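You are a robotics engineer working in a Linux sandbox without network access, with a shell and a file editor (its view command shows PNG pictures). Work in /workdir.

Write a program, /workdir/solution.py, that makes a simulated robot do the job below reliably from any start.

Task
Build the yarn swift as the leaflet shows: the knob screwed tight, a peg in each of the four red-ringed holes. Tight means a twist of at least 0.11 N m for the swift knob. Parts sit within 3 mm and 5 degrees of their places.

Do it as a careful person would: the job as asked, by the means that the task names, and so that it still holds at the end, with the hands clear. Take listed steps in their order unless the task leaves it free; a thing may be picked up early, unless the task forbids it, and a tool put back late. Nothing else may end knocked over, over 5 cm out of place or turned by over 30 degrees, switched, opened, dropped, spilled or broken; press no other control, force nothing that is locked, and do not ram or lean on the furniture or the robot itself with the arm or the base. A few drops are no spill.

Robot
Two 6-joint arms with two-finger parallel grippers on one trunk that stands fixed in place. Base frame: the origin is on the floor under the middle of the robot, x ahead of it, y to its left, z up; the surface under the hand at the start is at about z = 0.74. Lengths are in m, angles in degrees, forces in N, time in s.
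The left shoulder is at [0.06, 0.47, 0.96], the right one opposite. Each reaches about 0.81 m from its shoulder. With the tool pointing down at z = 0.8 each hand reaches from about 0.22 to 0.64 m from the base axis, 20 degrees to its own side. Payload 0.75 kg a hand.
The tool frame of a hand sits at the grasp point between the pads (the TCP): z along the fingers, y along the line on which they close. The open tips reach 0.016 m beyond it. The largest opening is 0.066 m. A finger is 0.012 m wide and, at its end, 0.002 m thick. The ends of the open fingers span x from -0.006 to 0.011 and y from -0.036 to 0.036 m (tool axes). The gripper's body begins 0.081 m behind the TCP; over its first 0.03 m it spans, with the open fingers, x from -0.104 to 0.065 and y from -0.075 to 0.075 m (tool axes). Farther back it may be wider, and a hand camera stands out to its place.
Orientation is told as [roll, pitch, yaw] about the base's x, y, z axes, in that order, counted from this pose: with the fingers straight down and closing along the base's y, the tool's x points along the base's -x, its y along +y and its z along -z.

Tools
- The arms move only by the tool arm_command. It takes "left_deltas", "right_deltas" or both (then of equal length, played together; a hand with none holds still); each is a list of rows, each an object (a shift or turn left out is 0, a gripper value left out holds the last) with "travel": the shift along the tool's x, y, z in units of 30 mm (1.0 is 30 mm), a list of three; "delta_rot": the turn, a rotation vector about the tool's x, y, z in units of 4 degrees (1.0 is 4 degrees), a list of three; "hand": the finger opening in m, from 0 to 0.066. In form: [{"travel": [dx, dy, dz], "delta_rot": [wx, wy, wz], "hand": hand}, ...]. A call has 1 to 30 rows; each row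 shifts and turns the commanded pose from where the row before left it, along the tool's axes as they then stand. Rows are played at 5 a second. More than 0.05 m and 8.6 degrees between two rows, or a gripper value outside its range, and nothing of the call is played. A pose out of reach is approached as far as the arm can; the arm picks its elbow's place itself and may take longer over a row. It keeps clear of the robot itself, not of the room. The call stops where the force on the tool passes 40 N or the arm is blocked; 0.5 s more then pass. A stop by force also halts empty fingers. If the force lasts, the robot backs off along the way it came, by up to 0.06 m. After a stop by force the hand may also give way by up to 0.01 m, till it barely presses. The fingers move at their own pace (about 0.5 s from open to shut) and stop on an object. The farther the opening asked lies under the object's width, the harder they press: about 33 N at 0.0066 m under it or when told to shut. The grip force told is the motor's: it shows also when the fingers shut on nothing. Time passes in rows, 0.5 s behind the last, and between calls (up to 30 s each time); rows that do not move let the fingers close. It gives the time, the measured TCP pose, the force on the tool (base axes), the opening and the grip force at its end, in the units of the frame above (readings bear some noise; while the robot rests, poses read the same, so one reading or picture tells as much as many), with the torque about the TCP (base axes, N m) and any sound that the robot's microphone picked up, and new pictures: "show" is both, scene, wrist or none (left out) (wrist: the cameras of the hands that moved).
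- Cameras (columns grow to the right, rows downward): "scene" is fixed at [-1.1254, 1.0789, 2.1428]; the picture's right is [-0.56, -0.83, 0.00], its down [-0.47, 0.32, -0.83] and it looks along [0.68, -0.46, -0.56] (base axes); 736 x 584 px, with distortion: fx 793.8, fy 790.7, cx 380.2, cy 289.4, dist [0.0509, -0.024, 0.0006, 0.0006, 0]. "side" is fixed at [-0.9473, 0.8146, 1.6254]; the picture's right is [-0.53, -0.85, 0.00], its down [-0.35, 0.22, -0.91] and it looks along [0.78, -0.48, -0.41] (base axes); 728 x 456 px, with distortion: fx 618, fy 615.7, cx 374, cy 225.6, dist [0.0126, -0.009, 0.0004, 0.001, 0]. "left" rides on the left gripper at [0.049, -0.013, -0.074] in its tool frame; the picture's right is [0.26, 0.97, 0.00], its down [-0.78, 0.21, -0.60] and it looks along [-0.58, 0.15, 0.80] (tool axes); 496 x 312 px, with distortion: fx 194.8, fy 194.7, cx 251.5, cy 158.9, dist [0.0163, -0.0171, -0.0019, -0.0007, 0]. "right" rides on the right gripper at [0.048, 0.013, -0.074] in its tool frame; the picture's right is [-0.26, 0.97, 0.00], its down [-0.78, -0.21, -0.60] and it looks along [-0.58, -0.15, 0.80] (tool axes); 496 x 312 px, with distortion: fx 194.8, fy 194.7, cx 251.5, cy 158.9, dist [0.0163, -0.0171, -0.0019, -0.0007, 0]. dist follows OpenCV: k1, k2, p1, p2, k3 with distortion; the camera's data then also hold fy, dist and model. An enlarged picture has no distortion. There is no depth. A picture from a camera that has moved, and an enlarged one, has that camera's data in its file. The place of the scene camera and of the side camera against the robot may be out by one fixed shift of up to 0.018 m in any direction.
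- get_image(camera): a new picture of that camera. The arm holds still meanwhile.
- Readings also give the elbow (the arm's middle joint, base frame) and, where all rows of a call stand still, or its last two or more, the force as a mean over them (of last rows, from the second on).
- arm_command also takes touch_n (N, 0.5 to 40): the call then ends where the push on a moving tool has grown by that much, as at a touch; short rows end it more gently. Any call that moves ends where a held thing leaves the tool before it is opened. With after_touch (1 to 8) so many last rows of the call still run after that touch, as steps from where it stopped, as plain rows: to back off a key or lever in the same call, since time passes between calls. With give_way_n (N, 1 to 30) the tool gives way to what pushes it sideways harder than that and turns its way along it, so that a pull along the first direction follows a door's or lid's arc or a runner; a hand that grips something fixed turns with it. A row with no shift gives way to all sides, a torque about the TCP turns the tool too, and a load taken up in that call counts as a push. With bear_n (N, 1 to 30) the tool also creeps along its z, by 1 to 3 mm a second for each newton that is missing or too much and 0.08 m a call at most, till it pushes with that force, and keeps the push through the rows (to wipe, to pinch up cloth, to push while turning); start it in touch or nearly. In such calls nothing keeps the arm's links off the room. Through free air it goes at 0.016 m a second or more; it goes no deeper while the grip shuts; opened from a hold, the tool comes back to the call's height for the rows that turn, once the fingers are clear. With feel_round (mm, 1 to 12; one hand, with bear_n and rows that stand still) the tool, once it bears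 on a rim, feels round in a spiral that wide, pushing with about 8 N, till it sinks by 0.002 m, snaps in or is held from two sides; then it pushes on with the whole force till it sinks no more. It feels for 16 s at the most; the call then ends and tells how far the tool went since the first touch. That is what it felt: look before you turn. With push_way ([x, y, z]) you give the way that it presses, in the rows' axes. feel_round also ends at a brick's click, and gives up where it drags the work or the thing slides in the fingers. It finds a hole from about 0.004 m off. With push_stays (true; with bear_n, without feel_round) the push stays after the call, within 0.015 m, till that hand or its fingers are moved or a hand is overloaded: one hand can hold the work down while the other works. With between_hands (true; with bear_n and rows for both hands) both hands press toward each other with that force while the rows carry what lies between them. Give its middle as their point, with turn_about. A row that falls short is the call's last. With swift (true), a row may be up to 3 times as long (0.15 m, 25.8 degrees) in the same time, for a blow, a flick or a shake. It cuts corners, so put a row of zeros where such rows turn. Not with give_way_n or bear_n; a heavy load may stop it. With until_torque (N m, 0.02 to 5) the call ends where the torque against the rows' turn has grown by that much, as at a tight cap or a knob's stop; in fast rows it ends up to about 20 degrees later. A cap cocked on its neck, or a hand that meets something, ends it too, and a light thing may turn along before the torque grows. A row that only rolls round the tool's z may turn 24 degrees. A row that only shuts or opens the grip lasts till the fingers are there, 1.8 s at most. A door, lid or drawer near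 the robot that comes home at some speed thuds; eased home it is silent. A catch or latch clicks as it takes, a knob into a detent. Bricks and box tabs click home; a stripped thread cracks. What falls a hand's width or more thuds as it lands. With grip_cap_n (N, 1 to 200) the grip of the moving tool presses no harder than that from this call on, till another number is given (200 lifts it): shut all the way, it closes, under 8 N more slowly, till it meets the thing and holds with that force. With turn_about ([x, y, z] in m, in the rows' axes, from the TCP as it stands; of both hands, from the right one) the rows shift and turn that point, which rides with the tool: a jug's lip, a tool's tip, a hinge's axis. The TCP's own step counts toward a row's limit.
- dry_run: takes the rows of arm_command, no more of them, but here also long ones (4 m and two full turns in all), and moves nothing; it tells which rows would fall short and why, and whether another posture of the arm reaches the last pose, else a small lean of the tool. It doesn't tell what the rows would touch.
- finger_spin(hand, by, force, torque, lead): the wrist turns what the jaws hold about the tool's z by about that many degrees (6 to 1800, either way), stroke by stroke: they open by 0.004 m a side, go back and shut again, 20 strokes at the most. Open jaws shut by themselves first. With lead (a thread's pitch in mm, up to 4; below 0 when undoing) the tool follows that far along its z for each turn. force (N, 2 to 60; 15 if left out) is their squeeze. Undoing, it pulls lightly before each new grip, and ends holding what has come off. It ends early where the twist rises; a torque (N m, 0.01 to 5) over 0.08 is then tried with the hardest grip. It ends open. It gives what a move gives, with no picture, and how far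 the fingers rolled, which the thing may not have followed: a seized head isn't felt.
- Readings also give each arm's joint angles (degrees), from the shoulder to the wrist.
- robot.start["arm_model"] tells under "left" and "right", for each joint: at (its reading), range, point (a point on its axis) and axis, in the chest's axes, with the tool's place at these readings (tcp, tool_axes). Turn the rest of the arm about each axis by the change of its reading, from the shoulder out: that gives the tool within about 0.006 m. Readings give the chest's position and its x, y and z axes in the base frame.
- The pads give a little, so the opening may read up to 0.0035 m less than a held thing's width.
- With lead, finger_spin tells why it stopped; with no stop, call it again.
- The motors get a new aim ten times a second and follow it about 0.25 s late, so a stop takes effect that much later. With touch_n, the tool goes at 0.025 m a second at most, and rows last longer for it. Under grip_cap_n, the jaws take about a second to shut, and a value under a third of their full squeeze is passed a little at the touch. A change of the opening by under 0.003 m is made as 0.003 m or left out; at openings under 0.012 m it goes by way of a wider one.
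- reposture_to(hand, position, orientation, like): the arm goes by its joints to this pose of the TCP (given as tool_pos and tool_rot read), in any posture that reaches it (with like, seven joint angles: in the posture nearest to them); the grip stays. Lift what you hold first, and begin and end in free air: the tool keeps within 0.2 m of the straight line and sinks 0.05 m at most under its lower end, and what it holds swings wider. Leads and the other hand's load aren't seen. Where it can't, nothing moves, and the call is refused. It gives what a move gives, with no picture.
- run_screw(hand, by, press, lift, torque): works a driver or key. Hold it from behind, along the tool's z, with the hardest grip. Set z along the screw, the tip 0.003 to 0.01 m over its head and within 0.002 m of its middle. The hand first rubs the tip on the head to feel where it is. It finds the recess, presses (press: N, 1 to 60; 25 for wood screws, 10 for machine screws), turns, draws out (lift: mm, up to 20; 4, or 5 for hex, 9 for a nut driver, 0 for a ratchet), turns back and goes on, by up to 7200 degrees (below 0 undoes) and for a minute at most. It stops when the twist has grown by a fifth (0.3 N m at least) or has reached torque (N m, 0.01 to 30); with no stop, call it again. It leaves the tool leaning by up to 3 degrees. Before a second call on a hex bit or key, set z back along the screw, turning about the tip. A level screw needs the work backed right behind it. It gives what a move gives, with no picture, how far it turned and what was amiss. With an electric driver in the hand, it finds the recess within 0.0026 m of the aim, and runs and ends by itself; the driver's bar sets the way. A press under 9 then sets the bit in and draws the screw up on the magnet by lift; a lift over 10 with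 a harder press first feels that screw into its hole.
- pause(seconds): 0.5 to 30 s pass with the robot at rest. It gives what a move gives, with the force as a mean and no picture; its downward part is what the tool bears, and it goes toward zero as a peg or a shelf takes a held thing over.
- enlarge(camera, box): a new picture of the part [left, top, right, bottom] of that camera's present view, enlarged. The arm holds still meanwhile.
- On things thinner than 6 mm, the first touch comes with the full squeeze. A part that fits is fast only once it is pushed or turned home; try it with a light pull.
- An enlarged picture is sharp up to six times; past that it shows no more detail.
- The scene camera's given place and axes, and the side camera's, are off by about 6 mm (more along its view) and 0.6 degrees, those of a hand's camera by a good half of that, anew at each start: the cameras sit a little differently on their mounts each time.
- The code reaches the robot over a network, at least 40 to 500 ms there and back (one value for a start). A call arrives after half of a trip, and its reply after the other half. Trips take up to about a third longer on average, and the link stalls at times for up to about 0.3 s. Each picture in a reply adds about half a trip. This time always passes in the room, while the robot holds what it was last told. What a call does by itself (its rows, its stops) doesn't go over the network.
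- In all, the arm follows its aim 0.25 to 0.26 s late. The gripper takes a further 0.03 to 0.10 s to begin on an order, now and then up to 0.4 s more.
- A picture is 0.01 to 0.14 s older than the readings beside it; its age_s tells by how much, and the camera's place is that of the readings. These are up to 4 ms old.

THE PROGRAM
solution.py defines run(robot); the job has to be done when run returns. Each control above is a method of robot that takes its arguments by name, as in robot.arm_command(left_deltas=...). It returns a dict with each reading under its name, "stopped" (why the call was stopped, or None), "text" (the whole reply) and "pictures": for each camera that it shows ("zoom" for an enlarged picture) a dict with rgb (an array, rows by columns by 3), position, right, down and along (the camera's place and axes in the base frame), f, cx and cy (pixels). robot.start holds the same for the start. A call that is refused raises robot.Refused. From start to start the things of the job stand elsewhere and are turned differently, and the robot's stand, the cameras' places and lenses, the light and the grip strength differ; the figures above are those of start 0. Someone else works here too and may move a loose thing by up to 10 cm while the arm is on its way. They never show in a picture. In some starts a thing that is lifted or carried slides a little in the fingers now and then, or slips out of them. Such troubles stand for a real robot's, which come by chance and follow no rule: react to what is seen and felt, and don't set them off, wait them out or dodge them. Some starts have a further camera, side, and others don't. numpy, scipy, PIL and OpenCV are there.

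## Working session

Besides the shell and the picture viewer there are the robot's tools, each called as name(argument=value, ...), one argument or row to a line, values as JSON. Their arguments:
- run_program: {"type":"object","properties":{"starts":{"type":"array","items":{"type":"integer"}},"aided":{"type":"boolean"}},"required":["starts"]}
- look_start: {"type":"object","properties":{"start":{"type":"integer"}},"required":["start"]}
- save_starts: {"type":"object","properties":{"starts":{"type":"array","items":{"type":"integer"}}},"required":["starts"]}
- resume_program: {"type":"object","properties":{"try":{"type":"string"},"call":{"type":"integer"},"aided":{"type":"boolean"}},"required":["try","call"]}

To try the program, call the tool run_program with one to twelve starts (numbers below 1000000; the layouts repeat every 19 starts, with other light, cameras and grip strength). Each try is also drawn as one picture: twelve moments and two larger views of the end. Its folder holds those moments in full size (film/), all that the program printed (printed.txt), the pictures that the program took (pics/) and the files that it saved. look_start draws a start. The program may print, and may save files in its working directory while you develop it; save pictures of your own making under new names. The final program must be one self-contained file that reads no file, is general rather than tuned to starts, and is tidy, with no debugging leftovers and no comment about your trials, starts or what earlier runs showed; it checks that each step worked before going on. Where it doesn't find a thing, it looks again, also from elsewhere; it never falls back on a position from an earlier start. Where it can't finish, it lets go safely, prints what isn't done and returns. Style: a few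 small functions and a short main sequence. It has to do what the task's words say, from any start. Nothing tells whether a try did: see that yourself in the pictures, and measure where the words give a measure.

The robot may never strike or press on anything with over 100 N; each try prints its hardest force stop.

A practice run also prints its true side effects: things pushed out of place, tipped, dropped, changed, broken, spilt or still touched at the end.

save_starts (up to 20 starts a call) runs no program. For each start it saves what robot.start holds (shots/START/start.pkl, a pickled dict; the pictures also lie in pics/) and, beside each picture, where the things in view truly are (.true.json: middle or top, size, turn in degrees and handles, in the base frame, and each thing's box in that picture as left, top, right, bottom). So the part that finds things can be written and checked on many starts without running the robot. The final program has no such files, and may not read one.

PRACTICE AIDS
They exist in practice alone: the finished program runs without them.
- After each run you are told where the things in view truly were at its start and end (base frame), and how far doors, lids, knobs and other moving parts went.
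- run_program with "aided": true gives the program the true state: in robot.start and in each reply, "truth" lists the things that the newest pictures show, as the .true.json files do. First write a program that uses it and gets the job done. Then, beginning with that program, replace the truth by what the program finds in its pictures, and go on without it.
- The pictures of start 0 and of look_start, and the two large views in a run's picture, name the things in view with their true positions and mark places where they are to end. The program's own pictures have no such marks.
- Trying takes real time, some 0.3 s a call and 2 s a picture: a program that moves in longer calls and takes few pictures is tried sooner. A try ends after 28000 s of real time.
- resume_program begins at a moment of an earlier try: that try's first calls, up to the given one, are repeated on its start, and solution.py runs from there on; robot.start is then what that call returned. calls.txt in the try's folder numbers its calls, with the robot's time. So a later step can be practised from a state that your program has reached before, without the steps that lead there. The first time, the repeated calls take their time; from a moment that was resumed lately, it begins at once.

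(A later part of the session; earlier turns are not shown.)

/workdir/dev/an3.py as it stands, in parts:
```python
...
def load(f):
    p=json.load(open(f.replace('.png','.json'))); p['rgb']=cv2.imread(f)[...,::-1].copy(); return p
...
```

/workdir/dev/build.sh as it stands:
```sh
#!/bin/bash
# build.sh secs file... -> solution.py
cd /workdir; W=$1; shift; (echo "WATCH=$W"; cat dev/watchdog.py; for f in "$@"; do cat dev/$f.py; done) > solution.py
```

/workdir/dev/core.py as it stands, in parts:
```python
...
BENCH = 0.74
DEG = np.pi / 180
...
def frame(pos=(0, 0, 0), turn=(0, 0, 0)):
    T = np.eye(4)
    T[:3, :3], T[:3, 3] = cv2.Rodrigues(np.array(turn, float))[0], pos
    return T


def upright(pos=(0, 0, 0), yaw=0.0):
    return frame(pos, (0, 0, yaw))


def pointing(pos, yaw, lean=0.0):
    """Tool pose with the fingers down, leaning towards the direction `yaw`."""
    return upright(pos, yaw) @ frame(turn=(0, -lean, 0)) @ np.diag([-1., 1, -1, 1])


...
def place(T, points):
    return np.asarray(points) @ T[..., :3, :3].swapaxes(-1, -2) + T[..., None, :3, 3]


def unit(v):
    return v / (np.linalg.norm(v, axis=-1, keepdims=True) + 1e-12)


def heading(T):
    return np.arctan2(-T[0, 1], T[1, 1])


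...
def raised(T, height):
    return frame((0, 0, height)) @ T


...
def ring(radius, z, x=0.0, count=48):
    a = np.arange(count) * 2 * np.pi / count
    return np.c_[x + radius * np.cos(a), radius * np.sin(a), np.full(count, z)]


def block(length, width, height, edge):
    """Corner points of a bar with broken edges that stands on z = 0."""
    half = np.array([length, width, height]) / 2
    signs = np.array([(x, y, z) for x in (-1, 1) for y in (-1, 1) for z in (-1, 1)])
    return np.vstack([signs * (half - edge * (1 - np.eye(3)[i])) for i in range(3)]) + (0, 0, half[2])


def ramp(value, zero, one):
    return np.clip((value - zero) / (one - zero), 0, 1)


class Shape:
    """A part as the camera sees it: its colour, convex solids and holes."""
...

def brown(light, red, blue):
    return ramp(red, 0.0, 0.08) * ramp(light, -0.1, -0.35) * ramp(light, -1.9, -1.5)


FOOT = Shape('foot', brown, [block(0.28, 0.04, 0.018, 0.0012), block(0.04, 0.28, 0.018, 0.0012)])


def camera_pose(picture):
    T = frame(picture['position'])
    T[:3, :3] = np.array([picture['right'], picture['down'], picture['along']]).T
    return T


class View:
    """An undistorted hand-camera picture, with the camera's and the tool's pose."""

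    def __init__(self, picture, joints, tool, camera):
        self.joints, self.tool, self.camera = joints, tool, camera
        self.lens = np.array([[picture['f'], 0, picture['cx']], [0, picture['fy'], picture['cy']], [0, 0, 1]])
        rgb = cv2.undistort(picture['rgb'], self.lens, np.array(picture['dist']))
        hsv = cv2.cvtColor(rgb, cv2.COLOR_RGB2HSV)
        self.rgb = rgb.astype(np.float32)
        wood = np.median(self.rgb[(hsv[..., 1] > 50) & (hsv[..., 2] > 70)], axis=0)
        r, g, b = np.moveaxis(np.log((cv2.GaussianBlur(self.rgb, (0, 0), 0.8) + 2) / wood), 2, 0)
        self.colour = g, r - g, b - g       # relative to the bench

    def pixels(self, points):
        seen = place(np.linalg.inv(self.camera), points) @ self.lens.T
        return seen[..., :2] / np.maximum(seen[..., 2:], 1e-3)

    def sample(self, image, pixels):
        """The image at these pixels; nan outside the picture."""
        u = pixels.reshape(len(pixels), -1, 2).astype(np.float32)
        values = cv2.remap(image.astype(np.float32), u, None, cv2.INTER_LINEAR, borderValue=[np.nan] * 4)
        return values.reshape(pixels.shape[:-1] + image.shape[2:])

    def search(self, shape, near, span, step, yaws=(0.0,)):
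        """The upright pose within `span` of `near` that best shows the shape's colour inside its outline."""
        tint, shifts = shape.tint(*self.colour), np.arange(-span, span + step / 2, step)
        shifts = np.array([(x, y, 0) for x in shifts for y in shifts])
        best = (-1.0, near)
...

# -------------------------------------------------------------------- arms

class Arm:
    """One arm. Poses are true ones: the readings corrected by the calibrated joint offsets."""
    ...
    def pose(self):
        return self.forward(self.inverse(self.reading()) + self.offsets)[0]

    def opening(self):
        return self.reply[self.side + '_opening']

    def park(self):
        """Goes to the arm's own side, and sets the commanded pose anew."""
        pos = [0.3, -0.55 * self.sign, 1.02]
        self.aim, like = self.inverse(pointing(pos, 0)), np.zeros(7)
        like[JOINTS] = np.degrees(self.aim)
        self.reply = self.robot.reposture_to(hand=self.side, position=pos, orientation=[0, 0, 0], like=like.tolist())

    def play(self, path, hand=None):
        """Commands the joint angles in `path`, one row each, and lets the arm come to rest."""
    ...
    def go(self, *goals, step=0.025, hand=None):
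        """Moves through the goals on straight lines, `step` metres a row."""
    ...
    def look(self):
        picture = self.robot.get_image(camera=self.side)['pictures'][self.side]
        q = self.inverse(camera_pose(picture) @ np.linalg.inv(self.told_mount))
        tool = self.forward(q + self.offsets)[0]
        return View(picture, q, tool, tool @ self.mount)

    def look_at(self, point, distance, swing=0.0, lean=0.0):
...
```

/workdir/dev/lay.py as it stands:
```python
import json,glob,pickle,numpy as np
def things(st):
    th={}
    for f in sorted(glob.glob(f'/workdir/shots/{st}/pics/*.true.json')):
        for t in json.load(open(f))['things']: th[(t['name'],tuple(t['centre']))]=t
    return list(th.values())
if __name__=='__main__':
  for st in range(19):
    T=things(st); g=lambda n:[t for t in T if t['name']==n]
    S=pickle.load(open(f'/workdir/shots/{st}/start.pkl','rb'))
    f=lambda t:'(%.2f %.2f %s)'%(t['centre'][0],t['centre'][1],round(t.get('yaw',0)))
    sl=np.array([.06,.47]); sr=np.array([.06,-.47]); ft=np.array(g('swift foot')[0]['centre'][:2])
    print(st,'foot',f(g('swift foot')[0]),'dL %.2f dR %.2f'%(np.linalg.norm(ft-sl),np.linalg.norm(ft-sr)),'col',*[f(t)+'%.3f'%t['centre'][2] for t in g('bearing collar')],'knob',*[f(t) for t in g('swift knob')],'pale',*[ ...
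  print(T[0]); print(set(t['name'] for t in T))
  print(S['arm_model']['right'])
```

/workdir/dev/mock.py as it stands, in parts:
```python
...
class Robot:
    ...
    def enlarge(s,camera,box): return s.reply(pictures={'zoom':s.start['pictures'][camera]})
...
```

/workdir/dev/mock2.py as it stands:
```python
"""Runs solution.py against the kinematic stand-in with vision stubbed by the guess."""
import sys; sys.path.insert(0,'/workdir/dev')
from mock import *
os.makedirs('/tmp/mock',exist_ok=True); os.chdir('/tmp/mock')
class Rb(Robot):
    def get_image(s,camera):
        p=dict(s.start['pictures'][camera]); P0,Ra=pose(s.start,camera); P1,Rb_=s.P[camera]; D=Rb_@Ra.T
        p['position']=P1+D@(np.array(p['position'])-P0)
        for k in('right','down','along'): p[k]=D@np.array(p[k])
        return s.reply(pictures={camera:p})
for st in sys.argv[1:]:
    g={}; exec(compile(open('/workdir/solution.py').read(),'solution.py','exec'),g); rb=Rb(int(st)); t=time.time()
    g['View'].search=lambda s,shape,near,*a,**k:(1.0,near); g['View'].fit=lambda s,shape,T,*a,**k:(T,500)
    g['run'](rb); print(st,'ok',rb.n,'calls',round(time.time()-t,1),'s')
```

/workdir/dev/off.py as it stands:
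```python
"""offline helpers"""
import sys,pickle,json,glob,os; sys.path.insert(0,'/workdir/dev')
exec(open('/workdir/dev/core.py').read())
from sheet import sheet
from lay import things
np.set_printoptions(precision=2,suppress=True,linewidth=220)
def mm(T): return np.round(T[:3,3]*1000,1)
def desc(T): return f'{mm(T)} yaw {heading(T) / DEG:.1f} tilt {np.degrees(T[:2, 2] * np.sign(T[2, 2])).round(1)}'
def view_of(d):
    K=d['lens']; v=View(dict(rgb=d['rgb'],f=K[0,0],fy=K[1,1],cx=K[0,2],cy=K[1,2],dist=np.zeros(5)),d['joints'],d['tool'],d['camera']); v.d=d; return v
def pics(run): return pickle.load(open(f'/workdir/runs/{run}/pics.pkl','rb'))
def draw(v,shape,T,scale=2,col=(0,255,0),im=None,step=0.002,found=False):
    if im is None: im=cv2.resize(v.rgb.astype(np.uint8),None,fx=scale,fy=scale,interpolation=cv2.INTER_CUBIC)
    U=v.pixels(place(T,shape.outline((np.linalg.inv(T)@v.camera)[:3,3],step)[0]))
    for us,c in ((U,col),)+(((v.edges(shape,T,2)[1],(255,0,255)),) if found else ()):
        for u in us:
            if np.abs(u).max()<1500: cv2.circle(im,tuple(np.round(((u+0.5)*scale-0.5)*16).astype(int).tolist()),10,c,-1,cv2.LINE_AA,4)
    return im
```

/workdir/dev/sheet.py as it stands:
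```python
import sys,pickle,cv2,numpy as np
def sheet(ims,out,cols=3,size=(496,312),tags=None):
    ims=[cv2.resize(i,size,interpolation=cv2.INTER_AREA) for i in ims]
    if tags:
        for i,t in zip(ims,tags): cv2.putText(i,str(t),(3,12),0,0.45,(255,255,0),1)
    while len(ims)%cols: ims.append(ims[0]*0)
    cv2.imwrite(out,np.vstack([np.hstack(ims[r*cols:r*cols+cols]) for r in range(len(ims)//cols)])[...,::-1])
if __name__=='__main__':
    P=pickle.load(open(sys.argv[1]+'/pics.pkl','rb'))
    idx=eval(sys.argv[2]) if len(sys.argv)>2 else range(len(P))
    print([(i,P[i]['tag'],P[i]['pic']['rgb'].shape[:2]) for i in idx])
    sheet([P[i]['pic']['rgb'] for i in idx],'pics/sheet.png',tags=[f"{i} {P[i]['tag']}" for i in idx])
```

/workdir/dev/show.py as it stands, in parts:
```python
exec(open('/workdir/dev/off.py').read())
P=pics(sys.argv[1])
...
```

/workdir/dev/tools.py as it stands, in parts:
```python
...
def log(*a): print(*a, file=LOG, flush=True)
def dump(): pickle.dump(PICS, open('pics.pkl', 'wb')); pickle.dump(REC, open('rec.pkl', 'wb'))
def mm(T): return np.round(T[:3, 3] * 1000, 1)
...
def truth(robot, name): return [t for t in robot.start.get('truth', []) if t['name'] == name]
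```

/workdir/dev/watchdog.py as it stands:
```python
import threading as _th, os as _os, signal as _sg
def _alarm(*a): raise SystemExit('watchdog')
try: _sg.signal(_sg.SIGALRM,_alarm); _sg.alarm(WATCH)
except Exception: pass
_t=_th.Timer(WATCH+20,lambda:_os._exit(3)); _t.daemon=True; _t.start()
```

```bash
cd /workdir
python3 - <<'E'
s=open('dev/core.py').read()
a=s.index("def brown("); b=s.index("# -------------------------------------------------------------------- arms")
new='''def brown(light, red, blue):
    return ramp(red, 0.0, 0.08) * ramp(light, -0.1, -0.35) * ramp(light, -1.9, -1.5)


def wooden(light, red, blue):
    return ramp(blue, 0.25, 0.1) * ramp(red, 0.12, 0.05) * ramp(light, -1.0, -0.6)


def white(light, red, blue):
    return ramp(blue, 0.1, 0.22) * ramp(light, -0.25, 0.05)


def black(light, red, blue):
    return ramp(light, -0.6, -1.0) * ramp(red, 0.05, -0.05)


def turned(*profile):
    return np.vstack([ring(radius, z) for radius, z in profile])


def slat(name, tint, hub):
    holes = [ring(0.005, 0.016, side * x) for side in (-1, 1) for x in (0.11, 0.15, 0.19)]
    holes += [ring(0.0105, 0.016, side * 0.15) for side in (-1, 1)]
    return Shape(name, tint, [block(0.44, 0.028, 0.016, 0.0006)], holes + [ring(0.0049, hub)])


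FOOT = Shape('foot', brown, [block(0.28, 0.04, 0.018, 0.0012), block(0.04, 0.28, 0.018, 0.0012)])
COLLAR = Shape('collar', white, [turned((0.018, 0), (0.018, 0.02)), ring(0.018, 0.02)], [ring(0.0049, 0.02)])
PALE = slat('pale arm', wooden, 0.008)
DARK = slat('dark arm', brown, 0.016)
KNOB = Shape('knob', black, [turned((0.0154, 0), (0.0154, 0.02), (0.0137, 0.022))])
PEG = Shape('peg', wooden, [turned((0.008, 0.014), (0.008, 0.082)), turned((0.009, 0.094), (0.009, 0.1), (0.004, 0.106))])


def fingers(opening):
    """Two convex solids that enclose the fingers, in the tool's frame."""
    finger = np.array([(-0.002, 0, 0.017), (0.0105, 0, 0.017), (0.0105, 0.003, 0.017),
                       (-0.03, 0, -0.06), (0.015, 0, -0.06), (0.03, 0.07, -0.04), (-0.03, 0.07, -0.06)])
    return [(finger + (0, opening / 2, 0)) * (1, side, 1) for side in (-1, 1)]


def camera_pose(picture):
    T = frame(picture['position'])
    T[:3, :3] = np.array([picture['right'], picture['down'], picture['along']]).T
    return T


class View:
    """An undistorted hand-camera picture, with the camera's and the tool's pose."""

    def __init__(self, picture, joints, tool, camera):
        self.joints, self.tool, self.camera = joints, tool, camera
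        self.lens = np.array([[picture['f'], 0, picture['cx']],
                              [0, picture.get('fy', picture['f']), picture['cy']], [0, 0, 1]])
        self.rgb = cv2.undistort(picture['rgb'], self.lens, np.array(picture.get('dist', np.zeros(5))))
        self.free = np.ones(self.rgb.shape[:2], np.uint8)

    def tint(self, shape):
        """How far each pixel has the shape's colour, judged against the bench."""
        hsv = cv2.cvtColor(self.rgb, cv2.COLOR_RGB2HSV)
        bench = np.median(self.rgb[(hsv[..., 1] > 50) & (hsv[..., 2] > 70)], axis=0)
        r, g, b = np.moveaxis(np.log((cv2.GaussianBlur(self.rgb, (0, 0), 0.8) + 2.0) / bench), 2, 0)
        return shape.tint(g, r - g, b - g)

    def pixels(self, points):
        seen = place(np.linalg.inv(self.camera), points) @ self.lens.T
        return seen[..., :2] / np.maximum(seen[..., 2:], 1e-3)

    def hide(self, points):
        """Leaves out the part of the picture that a convex solid covers."""
        ahead = place(np.linalg.inv(self.camera), points)[:, 2] > 0.005
        if ahead.any():
            hull = cv2.convexHull(self.pixels(points[ahead]).astype(np.int32))
            cv2.fillConvexPoly(self.free, hull, 0)

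    def sample(self, image, pixels):
        """The image at these pixels; nan where it is hidden or outside."""
        image = np.where(self.free[..., None], np.atleast_3d(image), np.nan).astype(np.float32)
        u = pixels.reshape(len(pixels), -1, 2).astype(np.float32)
        return cv2.remap(image, u, None, cv2.INTER_LINEAR, borderValue=[np.nan] * 4).reshape(*pixels.shape[:-1], -1)

    def eye(self, T):
        return (np.linalg.inv(T) @ self.camera)[:3, 3]

    def search(self, shape, poses, shifts, step, by_colour=True):
        """Of all `poses` moved by all `shifts`, the one whose outline stands out best, and its score (0 to 1)."""
        image, best = self.tint(shape) if by_colour else np.log(self.rgb + 10.0), (-1.0, None)
        for T in poses:
            points, ways = shape.outline(self.eye(T), 2 * step)
            inner, outer = (self.sample(image, self.pixels(place(T, points + side * step * ways) + shifts[:, None]))
                            for side in (1, -1))
            contrast = (inner - outer)[..., 0] if by_colour else np.tanh(4 * np.linalg.norm(inner - outer, axis=2))
            scores = np.nan_to_num(contrast).mean(axis=1)
            if scores.max() > best[0]:
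                best = (scores.max(), frame(shifts[scores.argmax()]) @ T)
        return best

    def edges(self, shape, T, window, tint=None):
        """Outline points that have an edge within `window` pixels: point, edge pixel, edge normal."""
        eye = self.eye(T)
        points, ways = shape.outline(eye, 1.5 * np.linalg.norm(eye) / self.lens[0, 0])
        at = self.pixels(place(T, points))
        along = unit(self.pixels(place(T, points + 1e-4 * np.cross(ways, eye - points))) - at)
        normal = along[:, ::-1] * (1, -1)
        normal *= np.sign(((self.pixels(place(T, points + 1e-4 * ways)) - at) * normal).sum(1))[:, None]
        steps = np.arange(-window - 3, window + 3.1, 0.5)
        grid = at[:, None, None] + steps[:, None, None] * normal[:, None, None] + [[-1], [0], [1]] * along[:, None, None]
        colour = np.log(self.sample(self.rgb, grid).mean(axis=2) + 10)
        slope = np.nan_to_num(np.linalg.norm(colour[:, 4:-8] - colour[:, 8:-4], axis=2))
        before, here, after = slope[:, :-2], slope[:, 1:-1], slope[:, 2:]
        strength = here * (here >= before) * (here > after) * (before * after > 0)
        if tint is not None:
            inside = self.sample(tint, grid).mean(axis=(2, 3))
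            strength *= (inside[:, 13:-1] * (1 - inside[:, 1:-13]) > 0.3)
        found = (strength.max(axis=1) > 0.06) & np.isfinite(colour[:, len(steps) // 2, 0])
        pick = np.arange(len(at)), (strength * np.exp(-(steps[7:-7] / window) ** 2)).argmax(axis=1)
        offset = steps[7:][pick[1]] + 0.25 * (before - after)[pick] / np.minimum((before - 2 * here + after)[pick], -1e-6)
        return points[found], (at + offset[:, None] * normal)[found], normal[found]

    def fit(self, shape, start, slack, windows=(6, 4, 3, 2, 2), by_colour=False):
        """Pulls the outline onto the picture's edges; `slack` is how far `start` may be out, along and about its axes.

        Returns the pose and the share of the outline in view that lies on an edge."""
        x, slack, tint = np.zeros(6), np.array(slack, float), self.tint(shape) if by_colour else None

        def misses(x):
            return ((self.pixels(place(start @ frame(x[:3], x[3:]), points)) - pixels) * normal).sum(axis=1)

        for window in windows:
            points, pixels, normal = self.edges(shape, start @ frame(x[:3], x[3:]), window, tint)
            for _ in range(4):
                miss = misses(x)
                slopes = np.array([misses(x + 1e-6 * e) - miss for e in np.eye(6)]) / 1e-6
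                weighted = slopes / (1 + (4 * miss / window) ** 2)
                x -= np.linalg.solve(weighted @ slopes.T + np.diag(slack ** -2), weighted @ miss + x / slack ** 2)
        T = start @ frame(x[:3], x[3:])
        outline = shape.outline(self.eye(T), 1.5 * np.linalg.norm(self.eye(T)) / self.lens[0, 0])[0]
        in_view = np.isfinite(self.sample(self.free, self.pixels(place(T, outline)))).sum()
        return T, (np.abs(misses(x)) < 0.6).sum() / max(in_view, len(outline) / 5)


'''
s=s[:a]+new+s[b:]
s=s.replace("""        return View(picture, q, tool, tool @ self.mount)
""","""        view = View(picture, q, tool, tool @ self.mount)
        for finger in fingers(self.opening()):
            view.hide(place(tool, finger))
        return view
""")
open('dev/core.py','w').write(s)
s=open('dev/off.py').read()
s=s.replace("v.d=d; return v","v.d=d; [v.hide(place(v.tool,f)) for f in fingers(d['opening'])]; return v")
s+='''def masked(v):
    im=v.rgb.copy(); cs,_=cv2.findContours(v.free,cv2.RETR_LIST,cv2.CHAIN_APPROX_NONE); cv2.drawContours(im,cs,-1,(255,0,0),1); return im
def tpose(t): return upright((*t['centre'][:2],t['foot_top_z'][0]),t.get('yaw',0)*DEG)
def crop(im,u,w,h,scale=2):
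    x,y=((np.array(u)+0.5)*scale).astype(int); im=cv2.copyMakeBorder(im,h,h,w,w,0); return im[y+h//2:y+h//2+h,x+w//2:x+w//2+w].copy()
'''
open('dev/off.py','w').write(s)
E
python3 - <<'E'
exec(open('/workdir/dev/off.py').read())
P=pics('008_start0'); Q=pics('008_start16')
sheet([masked(view_of(p)) for p in (P[22],P[27],P[42],Q[27],Q[49],Q[59])],'pics/sheet.png',size=(420,264))
E
```

```text
(no output)
```

View /workdir/pics/sheet.png

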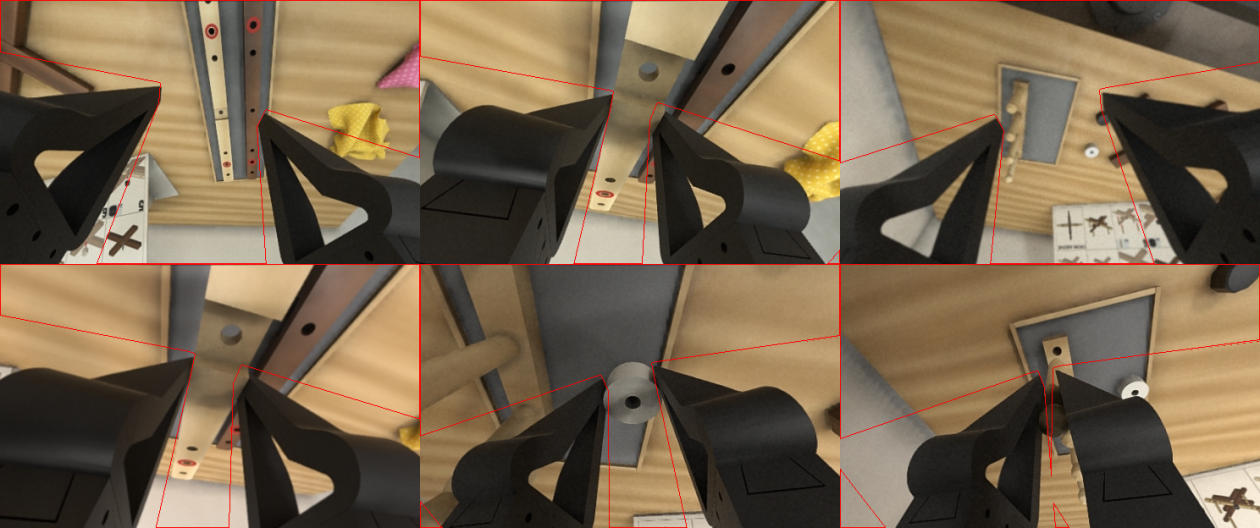

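```bash
cd /workdir; cat > /tmp/f.py <<'E'
exec(open('/workdir/dev/off.py').read())
from scipy.optimize import minimize
for st in range(19):
    T=things(st); pg=np.array([t['centre'][:2] for t in T if t['name']=='yarn peg']); d=unit(pg[np.argmax(pg[:,0])]-pg[np.argmin(pg[:,0])]); n=np.array([-d[1],d[0]]); c=pg.mean(0)
    o=[np.array([(np.array(t['centre'][:2])-c)@d,(np.array(t['centre'][:2])-c)@n]) for t in T if t['name'] in('bearing collar','swift knob')]
    print(st,len(pg),*[np.round(x*1000) for x in o],round(np.linalg.norm(o[0]-o[1])*1000),end=' | ')
print()
V=[]
for run in('008_start0','008_start2','008_start16'):
    P=pics(run)
    for i in (23,24,27,46,49,56,59):
        v=view_of(P[i]); v.dark=(v.rgb.max(2)<62).astype(np.uint8); v.dark[:80]=0; V.append(v)
def fg(x,g):
    f=np.array([(x[0],x[2],x[3]),(x[1],x[2],x[3]),(x[1],x[2]+0.002,x[3]),(x[4],x[6],-0.06),(x[5],x[6],-0.06),(x[7],x[8],x[9]),(-0.03,0.09,-0.06)])
    return [(f+(0,g/2,0))*(1,s,1) for s in(-1,1)]
def cost(x):
    c=0
    for v in V:
        v.free[:]=1
        for f in fg(x/1000,v.d['opening']): v.hide(place(v.tool,f))
        m=1-v.free[:260,60:436]; d=v.dark[:260,60:436]; c+=3*(d&(1-m)).sum()+(m&(1-d)).sum()
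    return c/len(V)
x=np.array([-1,9.5,1,17,-15,10,4,15,60,-35.]); b=cost(x); rng=np.random.default_rng(0)
for i in range(1500):
    y=x+rng.normal(0,1,10)*(rng.random(10)<0.3)*np.array([.5,.5,.4,.5,2,2,1,2,3,2]); c=cost(y)
    if c<b: x,b=y,c
print(x,b); cost(x); sheet([masked(V[i]) for i in(0,2,6,16,18,20)],'pics/sheet.png',size=(420,264))
E
timeout 500 python3 /tmp/f.py
```

```text
0 4 [ 50. 199.] [-50. 195.] 101 | 1 4 [53. 52.] [ 61. 181.] 130 | 2 4 [ 13. 176.] [-53. 187.] 67 | 3 4 [ 48. 182.] [12. 62.] 126 | 4 4 [ 61. 172.] [42. 91.] 83 | 5 4 [ 88. 193.] [ -3. 207.] 92 | 6 4 [  5. 178.] [-36.  97.] 90 | 7 4 [26. 92.] [-34. 216.] 138 | 8 4 [ 9. 60.] [ 62. 165.] 118 | 9 4 [-23. 147.] [ 74. 169.] 99 | 10 4 [-42.  96.] [-41. 187.] 92 | 11 4 [-81.  58.] [-114.  191.] 136 | 12 4 [ -7. 183.] [-90.  79.] 133 | 13 4 [-65. 207.] [ 35. 205.] 100 | 14 4 [-70.  76.] [-7. 58.] 66 | 15 4 [-67. 189.] [ -9. 180.] 59 | 16 4 [-8. 95.] [-126.  189.] 150 | 17 4 [35. 45.] [-105.   75.] 143 | 18 4 [ 68. 184.] [-16.  80.] 134 | 
[ -2.66   7.06   0.2   17.57 -30.12  21.11   8.51  14.13  50.26 -42.71] 7715.571428571428
```

View /workdir/pics/sheet.png

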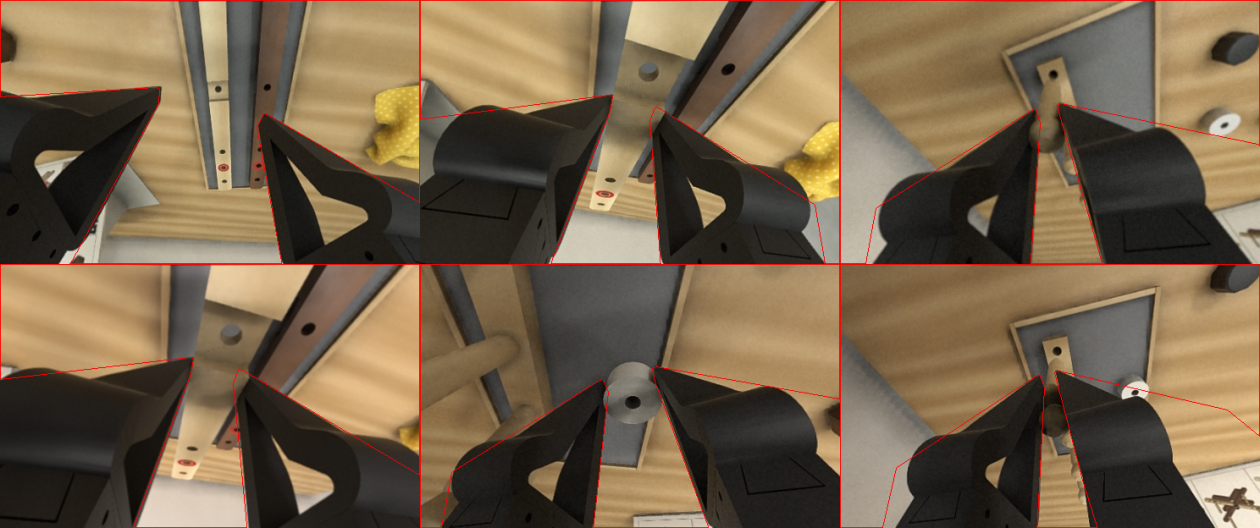

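```bash
cd /workdir; python3 - <<'E'
s=open('dev/core.py').read()
a=s.index("    finger = np.array(["); b=s.index("    return [(finger +")
s=s[:a]+"""    finger = np.array([(-0.003, 0, 0.018), (0.008, 0, 0.018), (0.008, 0.002, 0.018), (0.016, 0.05, -0.042),
                       (0.021, 0.008, -0.06), (-0.03, 0.008, -0.06), (-0.03, 0.09, -0.06)])
"""+s[b:]
open('dev/core.py','w').write(s)
E
cat > dev/x2.py <<'E'
def shot(robot, name, box=None):
    r = robot.enlarge(camera='left', box=[float(b) for b in box]) if box is not None else robot.get_image(camera='left')
    p = list(r['pictures'].values())[0]; pickle.dump(p, open(name + '.pkl', 'wb')); return p
def run(robot):
    L, R = Arm(robot, 'left'), Arm(robot, 'right')
    R.park(); L.park()
    t = truth(robot, 'yarn peg')[0]; G = pointing(np.array(t['centre']) + [0, 0, 0.037], 0)
    R.go(raised(G, 0.08), hand=0.04); R.go(G, step=0.01); R.play([], hand=0.0); R.go(raised(G, 0.1))
    R.go(pointing((0.40, -0.12, 0.95), 0))
    T = pointing((0.42, 0.12, 0.88), -80 * DEG, 70 * DEG); L.go(pointing((0.36, 0.25, 0.95), -70 * DEG, 20 * DEG), T); L.play([]); R.play([])
    for k, yaw in enumerate((0, 90)):
        R.go(pointing((0.40, -0.12, 0.95), yaw * DEG)); p = shot(robot, f'g{k}'); v = View(p, None, None, camera_pose(p))
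        for name, z, w in (('body', -0.05, 120), ('tip', 0.075, 41)):
            u = v.pixels(place(R.pose(), [0, 0, z]))[0]; shot(robot, f'{name}{k}', [max(u[0] - w, 0), max(u[1] - w * 0.63, 0), min(u[0] + w, 495), min(u[1] + w * 0.63, 311)])
        pickle.dump(R.pose(), open(f'pose{k}.pkl', 'wb'))
    dump()
E
dev/build.sh 600 core tools x2; timeout 200 python3 dev/mock2.py 8; tail -4 /tmp/mock/log.txt
```

```text
8 ok 19 calls 0.3 s
   l 0.0 at [420. 120. 880.] yaw -80.0 tilt [-9.3 53. ] lag [-0.  0. -0.] [ 0.  0. -0. -0. -0.  0.] F [0.2, -0.3, 0.2] open 0.0659  
   r 0.0 at [ 400. -120.  950.] yaw 0.0 tilt [-0.  0.] lag [ 0. -0. -0.] [ 0.  0. -0.  0.  0.  0.] F [-0.3, 0.2, 0.1] open 0.0  
   r 0.0 at [ 400. -120.  950.] yaw 0.0 tilt [-0.  0.] lag [ 0. -0. -0.] [ 0.  0. -0.  0.  0.  0.] F [-0.3, 0.2, 0.1] open 0.0  
   r 0.0 at [ 400. -120.  950.] yaw 90.0 tilt [ 0. -0.] lag [ 0. -0. -0.] [ 0.  0. -0.  0.  0.  0.] F [-0.3, 0.2, 0.1] open 0.0  
```

run_program(
  starts=[8],
  aided=true,
)

```text
start 8: the program ran to its end; ended at 34 s after 19 calls; force stops 0; side effects: swift peg0 is still touched; picture: runs/011_start8/film.png
truly, at the start (base frame, m): swift foot middle [0.383, 0.044, 0.775], turned -79.0 degrees; bearing collar middle [0.432, -0.414, 0.756], turned -145.0 degrees; pale swift arm middle [0.495, 0.274, 0.754], turned 0.0 degrees; dark swift arm middle [0.495, 0.34, 0.754], turned 0.0 degrees; yarn peg middle [0.339, -0.483, 0.803], turned -84.0 degrees; yarn peg middle [0.399, -0.477, 0.803], turned -84.0 degrees; yarn peg middle [0.458, -0.472, 0.803], turned -84.0 degrees; yarn peg middle [0.518, -0.466, 0.803], turned -84.0 degrees; swift knob middle [0.475, -0.304, 0.751], turned -76.0 degrees; peg tray middle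 [0.425, -0.44, 0.752], turned -84.0 degrees; long tray middle [0.495, 0.307, 0.745], turned -90.0 degrees
truly, at the end (base frame, m): swift foot middle [0.383, 0.044, 0.775], turned -79.0 degrees; bearing collar middle [0.431, -0.414, 0.756], turned -146.0 degrees; pale swift arm middle [0.495, 0.274, 0.754], turned 0.0 degrees; dark swift arm middle [0.495, 0.34, 0.754], turned 0.0 degrees; yarn peg middle [0.395, -0.115, 0.905], turned 8.0 degrees; yarn peg middle [0.397, -0.477, 0.803], turned -85.0 degrees; yarn peg middle [0.457, -0.471, 0.803], turned -85.0 degrees; yarn peg middle [0.517, -0.465, 0.803], turned -85.0 degrees; swift knob middle [0.475, -0.304, 0.751], turned -76.0 degrees; long tray middle [0.495, 0.307, 0.745], turned -90.0 degrees; peg tray middle [0.424, -0.439, 0.752], turned -85.0 degrees; leaflet middle [0.815, -0.019, 0.873], turned -107.0 degrees
```

```bash
cd /workdir; python3 - <<'E'
exec(open('/workdir/dev/off.py').read())
L=lambda n:pickle.load(open(f'runs/011_start8/{n}.pkl','rb'))
sheet([L(n)['rgb'][::-1,::-1].copy() for n in('g0','body0','tip0','g1','body1','tip1')],'pics/sheet.png'); print(L('tip0')['f'],L('tip0')['position'],L('pose0')[:3,3],L('body0')['f'])
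E
```

```text
1177.8 [0.39 0.2  0.86] [ 0.4  -0.12  0.94] 400.0
```

View /workdir/pics/sheet.png

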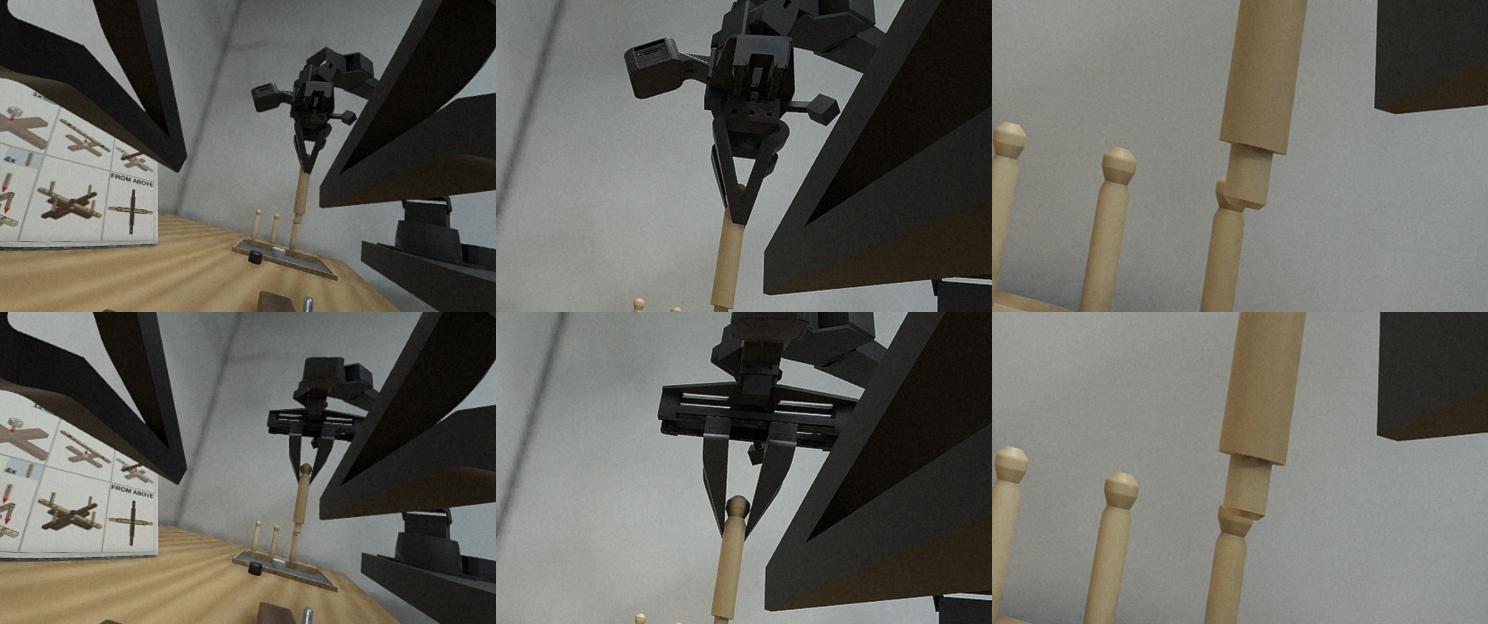

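```bash
cd /workdir
cat > /tmp/f.py <<'E'
exec(open('/workdir/dev/off.py').read())
def grid(span,step,a=(1,0,0),b=(0,1,0)):
    s=np.arange(-span,span+step/2,step); return (s[:,None,None]*np.array(a)+s[:,None]*np.array(b)).reshape(-1,3)
FLAT=[.01,.01,.0005,.003,.003,.05]; ims=[]
for st in (0,2,16):
    P=pics(f'008_start{st}'); T=things(st); g=lambda n:[t for t in T if t['name']==n]
    for shape,name,i0 in((PALE,'pale swift arm',23),(DARK,'dark swift arm',28),(COLLAR,'bearing collar',45),(KNOB,'swift knob',50),(PEG,'yarn peg',55)):
        T0=min((tpose(t) for t in g(name)),key=lambda T:T[0,3]); S=T0; slatp=shape in(PALE,DARK)
        for k in range(5):
            v=view_of(P[i0+k]); s=0
            if k==0:
                s,S=v.search(shape,[S@upright(yaw=a*DEG) for a in((-4,-2,0,2,4) if slatp else (0,))],grid(0.03,0.003),0.003)
            if k<3: S,n=v.fit(shape,S,FLAT,(4,3,2,2),by_colour=False); print(st,shape.name,k,'%.2f %.2f'%(s,n),mm(S)-mm(T0),'in tool',mm(np.linalg.inv(v.tool)@S) if k==2 else '')
            if k==2: G=np.linalg.inv(v.tool)@S; G[1,3]=0
            if k>=3:
                S,n=v.fit(shape,v.tool@G,[.003]*3+[.05]*3); G=np.linalg.inv(v.tool)@S; print(st,shape.name,k,'%.2f'%n,'held',mm(G),np.degrees(G[:2,2]).round(1),'z',mm(S)[2])
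            if st==int(sys.argv[1]) and k in(1,4): ims.append(crop(draw(v,shape,S,step=0.002),v.pixels(place(S,[0,0,0.04 if shape is PEG else 0.01]))[0],280,300))
sheet(ims[::2]+ims[1::2],'pics/sheet.png',cols=5,size=(280,300))
E
timeout 500 python3 /tmp/f.py 0
```

```text
0 pale arm 0 0.42 0.90 [-3.6  1.2 -0.1] in tool 
0 pale arm 1 0.00 0.86 [-2.9  1.4 -0.9] in tool 
0 pale arm 2 0.00 0.86 [-2.4  1.6 -1.9] in tool [34.1  1.9 11.6]
0 pale arm 3 0.83 held [34.7  0.8 10.9] [-14.7   0.2] z 744.5
0 pale arm 4 0.84 held [33.8  0.8 11.7] [-13.7   0.4] z 803.5
0 dark arm 0 0.42 0.87 [-2.1  2.3 -0.7] in tool 
0 dark arm 1 0.00 0.89 [-0.6  2.3 -1.5] in tool 
0 dark arm 2 0.00 0.91 [ 1.1  3.2 -2.7] in tool [30.2  3.4 13.5]
0 dark arm 3 0.94 held [30.3  0.5 12.9] [-14.7  -0.7] z 743.2
0 dark arm 4 0.95 held [30.3  0.7 14. ] [-13.1  -0.1] z 802.4
0 collar 0 0.92 0.82 [-5.2 -1.2  0.1] in tool 
0 collar 1 0.00 0.79 [-5.5 -1.2 -0.6] in tool 
0 collar 2 0.00 0.83 [-5.2 -0.7 -2.2] in tool [ 1.9  1.7 19.9]
0 collar 3 0.79 held [ 1.9  0.3 20.1] [ 0.4 -0.7] z 737.2
0 collar 4 0.85 held [ 1.8  0.3 20.5] [ 0.4 -0.3] z 766.5
0 knob 0 0.43 0.68 [-4.3 -1.  -0.2] in tool 
0 knob 1 0.00 0.64 [-4.9 -1.2 -0.7] in tool 
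0 knob 2 0.00 0.54 [-5.2 -1.5 -1.6] in tool [ 3.4  1.5 22. ]
0 knob 3 0.58 held [ 1.7  0.2 23.8] [ 1.  -2.6] z 736.1
0 knob 4 0.77 held [ 1.4 -0.1 24.5] [-0.6 -1.7] z 769.7
0 peg 0 0.46 0.52 [-18.    4.1   0. ] in tool 
0 peg 1 0.00 0.47 [-18.2   5.4   0. ] in tool 
0 peg 2 0.00 0.34 [-18.3   5.5   0. ] in tool [16.8  6.1 88.8]
0 peg 3 0.24 held [15.  -0.3 92.4] [-0.1 -0.8] z 746.0
0 peg 4 0.35 held [12.3  0.4 89.4] [ 2.8 -0.6] z 790.3
2 pale arm 0 0.46 0.85 [-7.8  1.1  0.2] in tool 
2 pale arm 1 0.00 0.79 [-7.2  1.1 -0.6] in tool 
2 pale arm 2 0.00 0.85 [-7.2  0.9 -1.8] in tool [37.9  0.6  8.2]
2 pale arm 3 0.82 held [38.3  0.2  7.7] [-14.5  -0.9] z 744.4
2 pale arm 4 0.84 held [37.1  0.3  9.3] [-12.9  -0.5] z 794.8
2 dark arm 0 0.35 0.81 [-7.5  2.1 -0.4] in tool 
2 dark arm 1 0.00 0.87 [-5.1  1.8 -1.8] in tool 
2 dark arm 2 0.00 0.89 [-3.9  1.9 -3.1] in tool [35.4  2.3 10. ]
2 dark arm 3 0.88 held [35.5  0.   9.5] [-15.  -0.] z 742.9
2 dark arm 4 0.92 held [35.7  0.2 11.1] [-13.    0.3] z 794.6
2 collar 0 0.91 0.90 [-3.8 -0.3 -0.3] in tool 
2 collar 1 0.00 0.94 [-3.9 -0.4 -1. ] in tool 
2 collar 2 0.00 0.99 [-3.  -0.1 -3.3] in tool [-0.3 -0.6 22.5]
2 collar 3 0.91 held [-0.6  0.1 22.5] [ 0.6 -0.1] z 736.3
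2 collar 4 0.93 held [-0.5  0.1 22.5] [ 0.5 -0.3] z 769.1
2 knob 0 0.37 0.84 [-3.6 -1.  -0.1] in tool 
2 knob 1 0.00 0.50 [-4.3 -1.2 -0.8] in tool 
2 knob 2 0.00 0.61 [-4.1 -0.9 -2. ] in tool [ 1.5 -0.4 23.6]
2 knob 3 0.68 held [ 0.2 -0.1 24.8] [1.3 1.1] z 736.5
2 knob 4 0.73 held [ 0.3 -0.4 24.6] [2.1 2.6] z 773.0
2 peg 0 0.33 0.32 [-17.3   8.1   0. ] in tool 
2 peg 1 0.00 0.39 [-17.2   6.5   0. ] in tool 
2 peg 2 0.00 0.29 [-16.9   6.5  -0.1] in tool [14.8  6.4 90.4]
2 peg 3 0.46 held [14.2  0.2 89.1] [1.7 1.1] z 749.9
2 peg 4 0.39 held [11.  -1.1 84.9] [5.1 2.4] z 793.6
16 pale arm 0 0.42 0.88 [-1.4  0.8  0.6] in tool 
16 pale arm 1 0.00 0.77 [-2.2 -0.1  0.7] in tool 
16 pale arm 2 0.00 0.81 [-0.5  0.4 -0.7] in tool [30.9  0.4 10.7]
16 pale arm 3 0.79 held [30.1  0.8 11.5] [-14.3  -2.7] z 744.6
16 pale arm 4 0.78 held [30.3  0.8 11.6] [-13.4  -1.8] z 803.2
16 dark arm 0 0.42 0.83 [-0.6 -1.3 -0.4] in tool 
16 dark arm 1 0.00 0.87 [ 1.2 -1.5 -1.1] in tool 
16 dark arm 2 0.00 0.88 [ 1.5 -1.1 -1.4] in tool [29.1 -1.2 12.6]
16 dark arm 3 0.87 held [28.9  0.  12.3] [-14.3   0.1] z 744.1
16 dark arm 4 0.90 held [29.1  0.1 13.2] [-13.   1.] z 803.3
16 collar 0 0.92 0.92 [ 1.2  1.4 -0.2] in tool 
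16 collar 1 0.00 0.98 [ 1.7  1.6 -0.5] in tool 
16 collar 2 0.00 0.96 [ 2.   1.4 -1.2] in tool [-4.1  0.5 22.1]
16 collar 3 0.91 held [-4.6  0.1 22.4] [0.5 0.4] z 744.5
16 collar 4 0.86 held [-4.7  0.2 22.2] [1.1 0.1] z 778.6
16 knob 0 0.42 0.84 [ 1.7  1.2 -0.1] in tool 
16 knob 1 0.00 0.70 [ 1.9  1.2 -0.6] in tool 
16 knob 2 0.00 0.68 [ 2.   1.1 -1.6] in tool [-5.1  0.4 22.8]
16 knob 3 0.70 held [-6.5 -0.2 24. ] [ 0.3 -0.1] z 737.3
16 knob 4 0.77 held [-6.7  0.2 24. ] [ 0.4 -2.1] z 775.5
16 peg 0 0.43 0.46 [-8.9 11.1  0. ] in tool 
16 peg 1 0.00 0.34 [-9.6 11.4  0. ] in tool 
16 peg 2 0.00 0.21 [-10.   11.3   0.1] in tool [ 7.8 12.  88.6]
16 peg 3 0.42 held [ 6.6 -1.3 90.1] [ 0.8 -0.5] z 748.5
16 peg 4 0.36 held [ 3.3  2.3 86.3] [ 4.8 -3.2] z 793.3
```

View /workdir/pics/sheet.png

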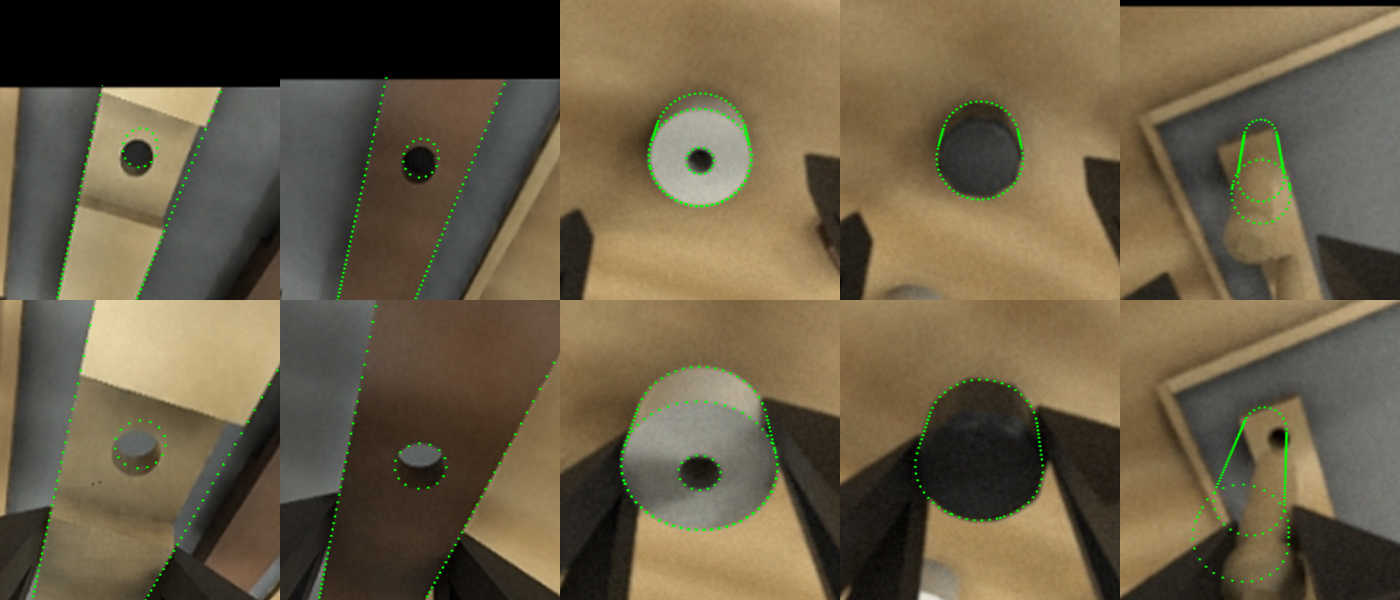

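```bash
cd /workdir; cat > /tmp/f.py <<'E'
exec(open('/workdir/dev/off.py').read())
def grid(span,step,a=(1,0,0),b=(0,1,0)):
    s=np.arange(-span,span+step/2,step); return (s[:,None,None]*np.array(a)+s[:,None]*np.array(b)).reshape(-1,3)
FLAT=[.01,.01,.05,.003,.003,.05]; ims=[]
for st in (0,2,16):
    P=pics(f'008_start{st}'); T=things(st); g=lambda n:[t for t in T if t['name']==n]
    for shape,name,i0 in((PALE,'pale swift arm',23),(DARK,'dark swift arm',28),(COLLAR,'bearing collar',45),(KNOB,'swift knob',50)):
        T0=min((tpose(t) for t in g(name)),key=lambda T:T[0,3]); S=T0; slatp=shape in(PALE,DARK); o=[]
        for k in range(4):
            v=view_of(P[i0+k]); s=0
            if k==0: s,S=v.search(shape,[S@upright(yaw=a*DEG) for a in((-4,-2,0,2,4) if slatp else (0,))],grid(0.03,0.003),0.003)
            S,n=v.fit(shape,S,FLAT,(4,3,2,2)); o.append('%.0f: %s'%(v.eye(S)[2]*1000,mm(S)-mm(T0)))
        print(st,shape.name,*o,'tcp z',mm(v.tool)[2], 'mount',mm(P[i0]['mount']))
    v=view_of(P[12]); F=v.tool@np.linalg.inv(pointing((-0.1,0,0.018),0)); F=upright((*F[:2,3],BENCH),heading(F))
    for k in (9,10,11):
        v=view_of(P[k]); t=tpose(g('swift foot')[0]); S,n=v.fit(FOOT,t,[.01,.01,.01,.003,.003,.05],(12,8,6,4,3,2,2),True); print('foot',round(v.eye(S)[2]*1000),mm(S)-mm(t),round(n,2),mm(v.tool)[2])
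E
timeout 500 python3 /tmp/f.py 0
```

```text
0 pale arm 231: [-2.2  1.4 -1.3] 136: [-2.7  1.5 -1.5] 79: [-2.4  1.6 -2. ] 78: [-2.7  1.1 -1. ] tcp z 763.9 mount [ 50.6 -11.4 -74.7]
0 dark arm 227: [ 0.5  3.  -3.6] 137: [ 1.6  2.9 -3.1] 80: [ 1.2  3.2 -2.8] 80: [ 1.3  3.  -2.9] tcp z 763.4 mount [ 50.6 -11.4 -74.7]
0 collar 229: [-5.6 -1.3  1.1] 151: [-5.2 -1.1 -1.3] 94: [-5.1 -0.7 -2.4] 94: [-4.2 -2.2 -2.9] tcp z 757.3 mount [ 52.   15.9 -73.3]
0 knob 233: [-2.6 -0.2 -7.4] 156: [-3.7 -0.7 -4.9] 98: [-3.8 -0.7 -3.8] 98: [-2.7 -1.9 -4.1] tcp z 759.9 mount [ 52.   15.9 -73.3]
foot 183 [ 1.1  3.2 -0.6] 0.79 846.1
foot 95 [1.  3.2 0.2] 0.65 759.1
foot 93 [0.7 4.7 0.4] 0.59 758.2
2 pale arm 227: [-8.3  1.1  0.9] 136: [-6.9  1.1 -1.1] 80: [-7.1  1.  -1.9] 80: [-7.   0.6 -1.5] tcp z 761.6 mount [ 50.9 -13.  -78.2]
2 dark arm 219: [-4.7  2.1 -2.9] 137: [-4.2  2.  -3.2] 82: [-3.8  1.9 -3.4] 82: [-3.1  1.9 -4.3] tcp z 761.2 mount [ 50.9 -13.  -78.2]
2 collar 237: [-3.1 -0.2 -2.3] 149: [-3.  -0.3 -3.2] 92: [-2.9 -0.1 -3.5] 92: [-2.9  0.3 -3.7] tcp z 758.8 mount [ 46.8  13.  -68.7]
2 knob 232: [-2.5 -0.8 -3.8] 152: [-3.2 -0.8 -4.3] 94: [-3.2 -0.7 -3.4] 94: [-3.3  0.2 -3.6] tcp z 761.3 mount [ 46.8  13.  -68.7]
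foot 183 [-4.3  1.1 -0.9] 0.79 842.9
foot 97 [-4.5  1.5  0.1] 0.7 757.5
foot 96 [-4.2  1.3 -0.4] 0.6 757.0
16 pale arm 227: [-6.4  0.5  4.9] 131: [-3.4 -0.3  1. ] 74: [-3.   0.2 -0.9] 74: [-2.7 -0.6 -0.8] tcp z 763.2 mount [ 46.9 -12.2 -70.2]
16 dark arm 226: [ 0.8 -1.2 -1.9] 135: [ 1.9 -1.3 -1.6] 76: [ 1.5 -1.1 -1.4] 75: [ 1.5  0.2 -1.9] tcp z 763.1 mount [ 46.9 -12.2 -70.2]
16 collar 227: [ 1.6  1.4 -1.2] 157: [ 1.8  1.6 -0.8] 100: [ 2.   1.4 -1.3] 100: [ 2.6  3.  -1.5] tcp z 766.9 mount [ 55.5  16.4 -77.3]
16 knob 233: [ 3.   1.7 -4.2] 160: [ 2.8  1.6 -3. ] 101: [ 2.6  1.4 -2.4] 102: [ 2.7  2.1 -2.8] tcp z 761.3 mount [ 55.5  16.4 -77.3]
foot 177 [ 2.5  0.  -0.9] 0.8 845.6
foot 90 [ 2.6 -0.7 -0.4] 0.62 759.6
foot 90 [ 1.7  0.5 -0.3] 0.58 758.7
```

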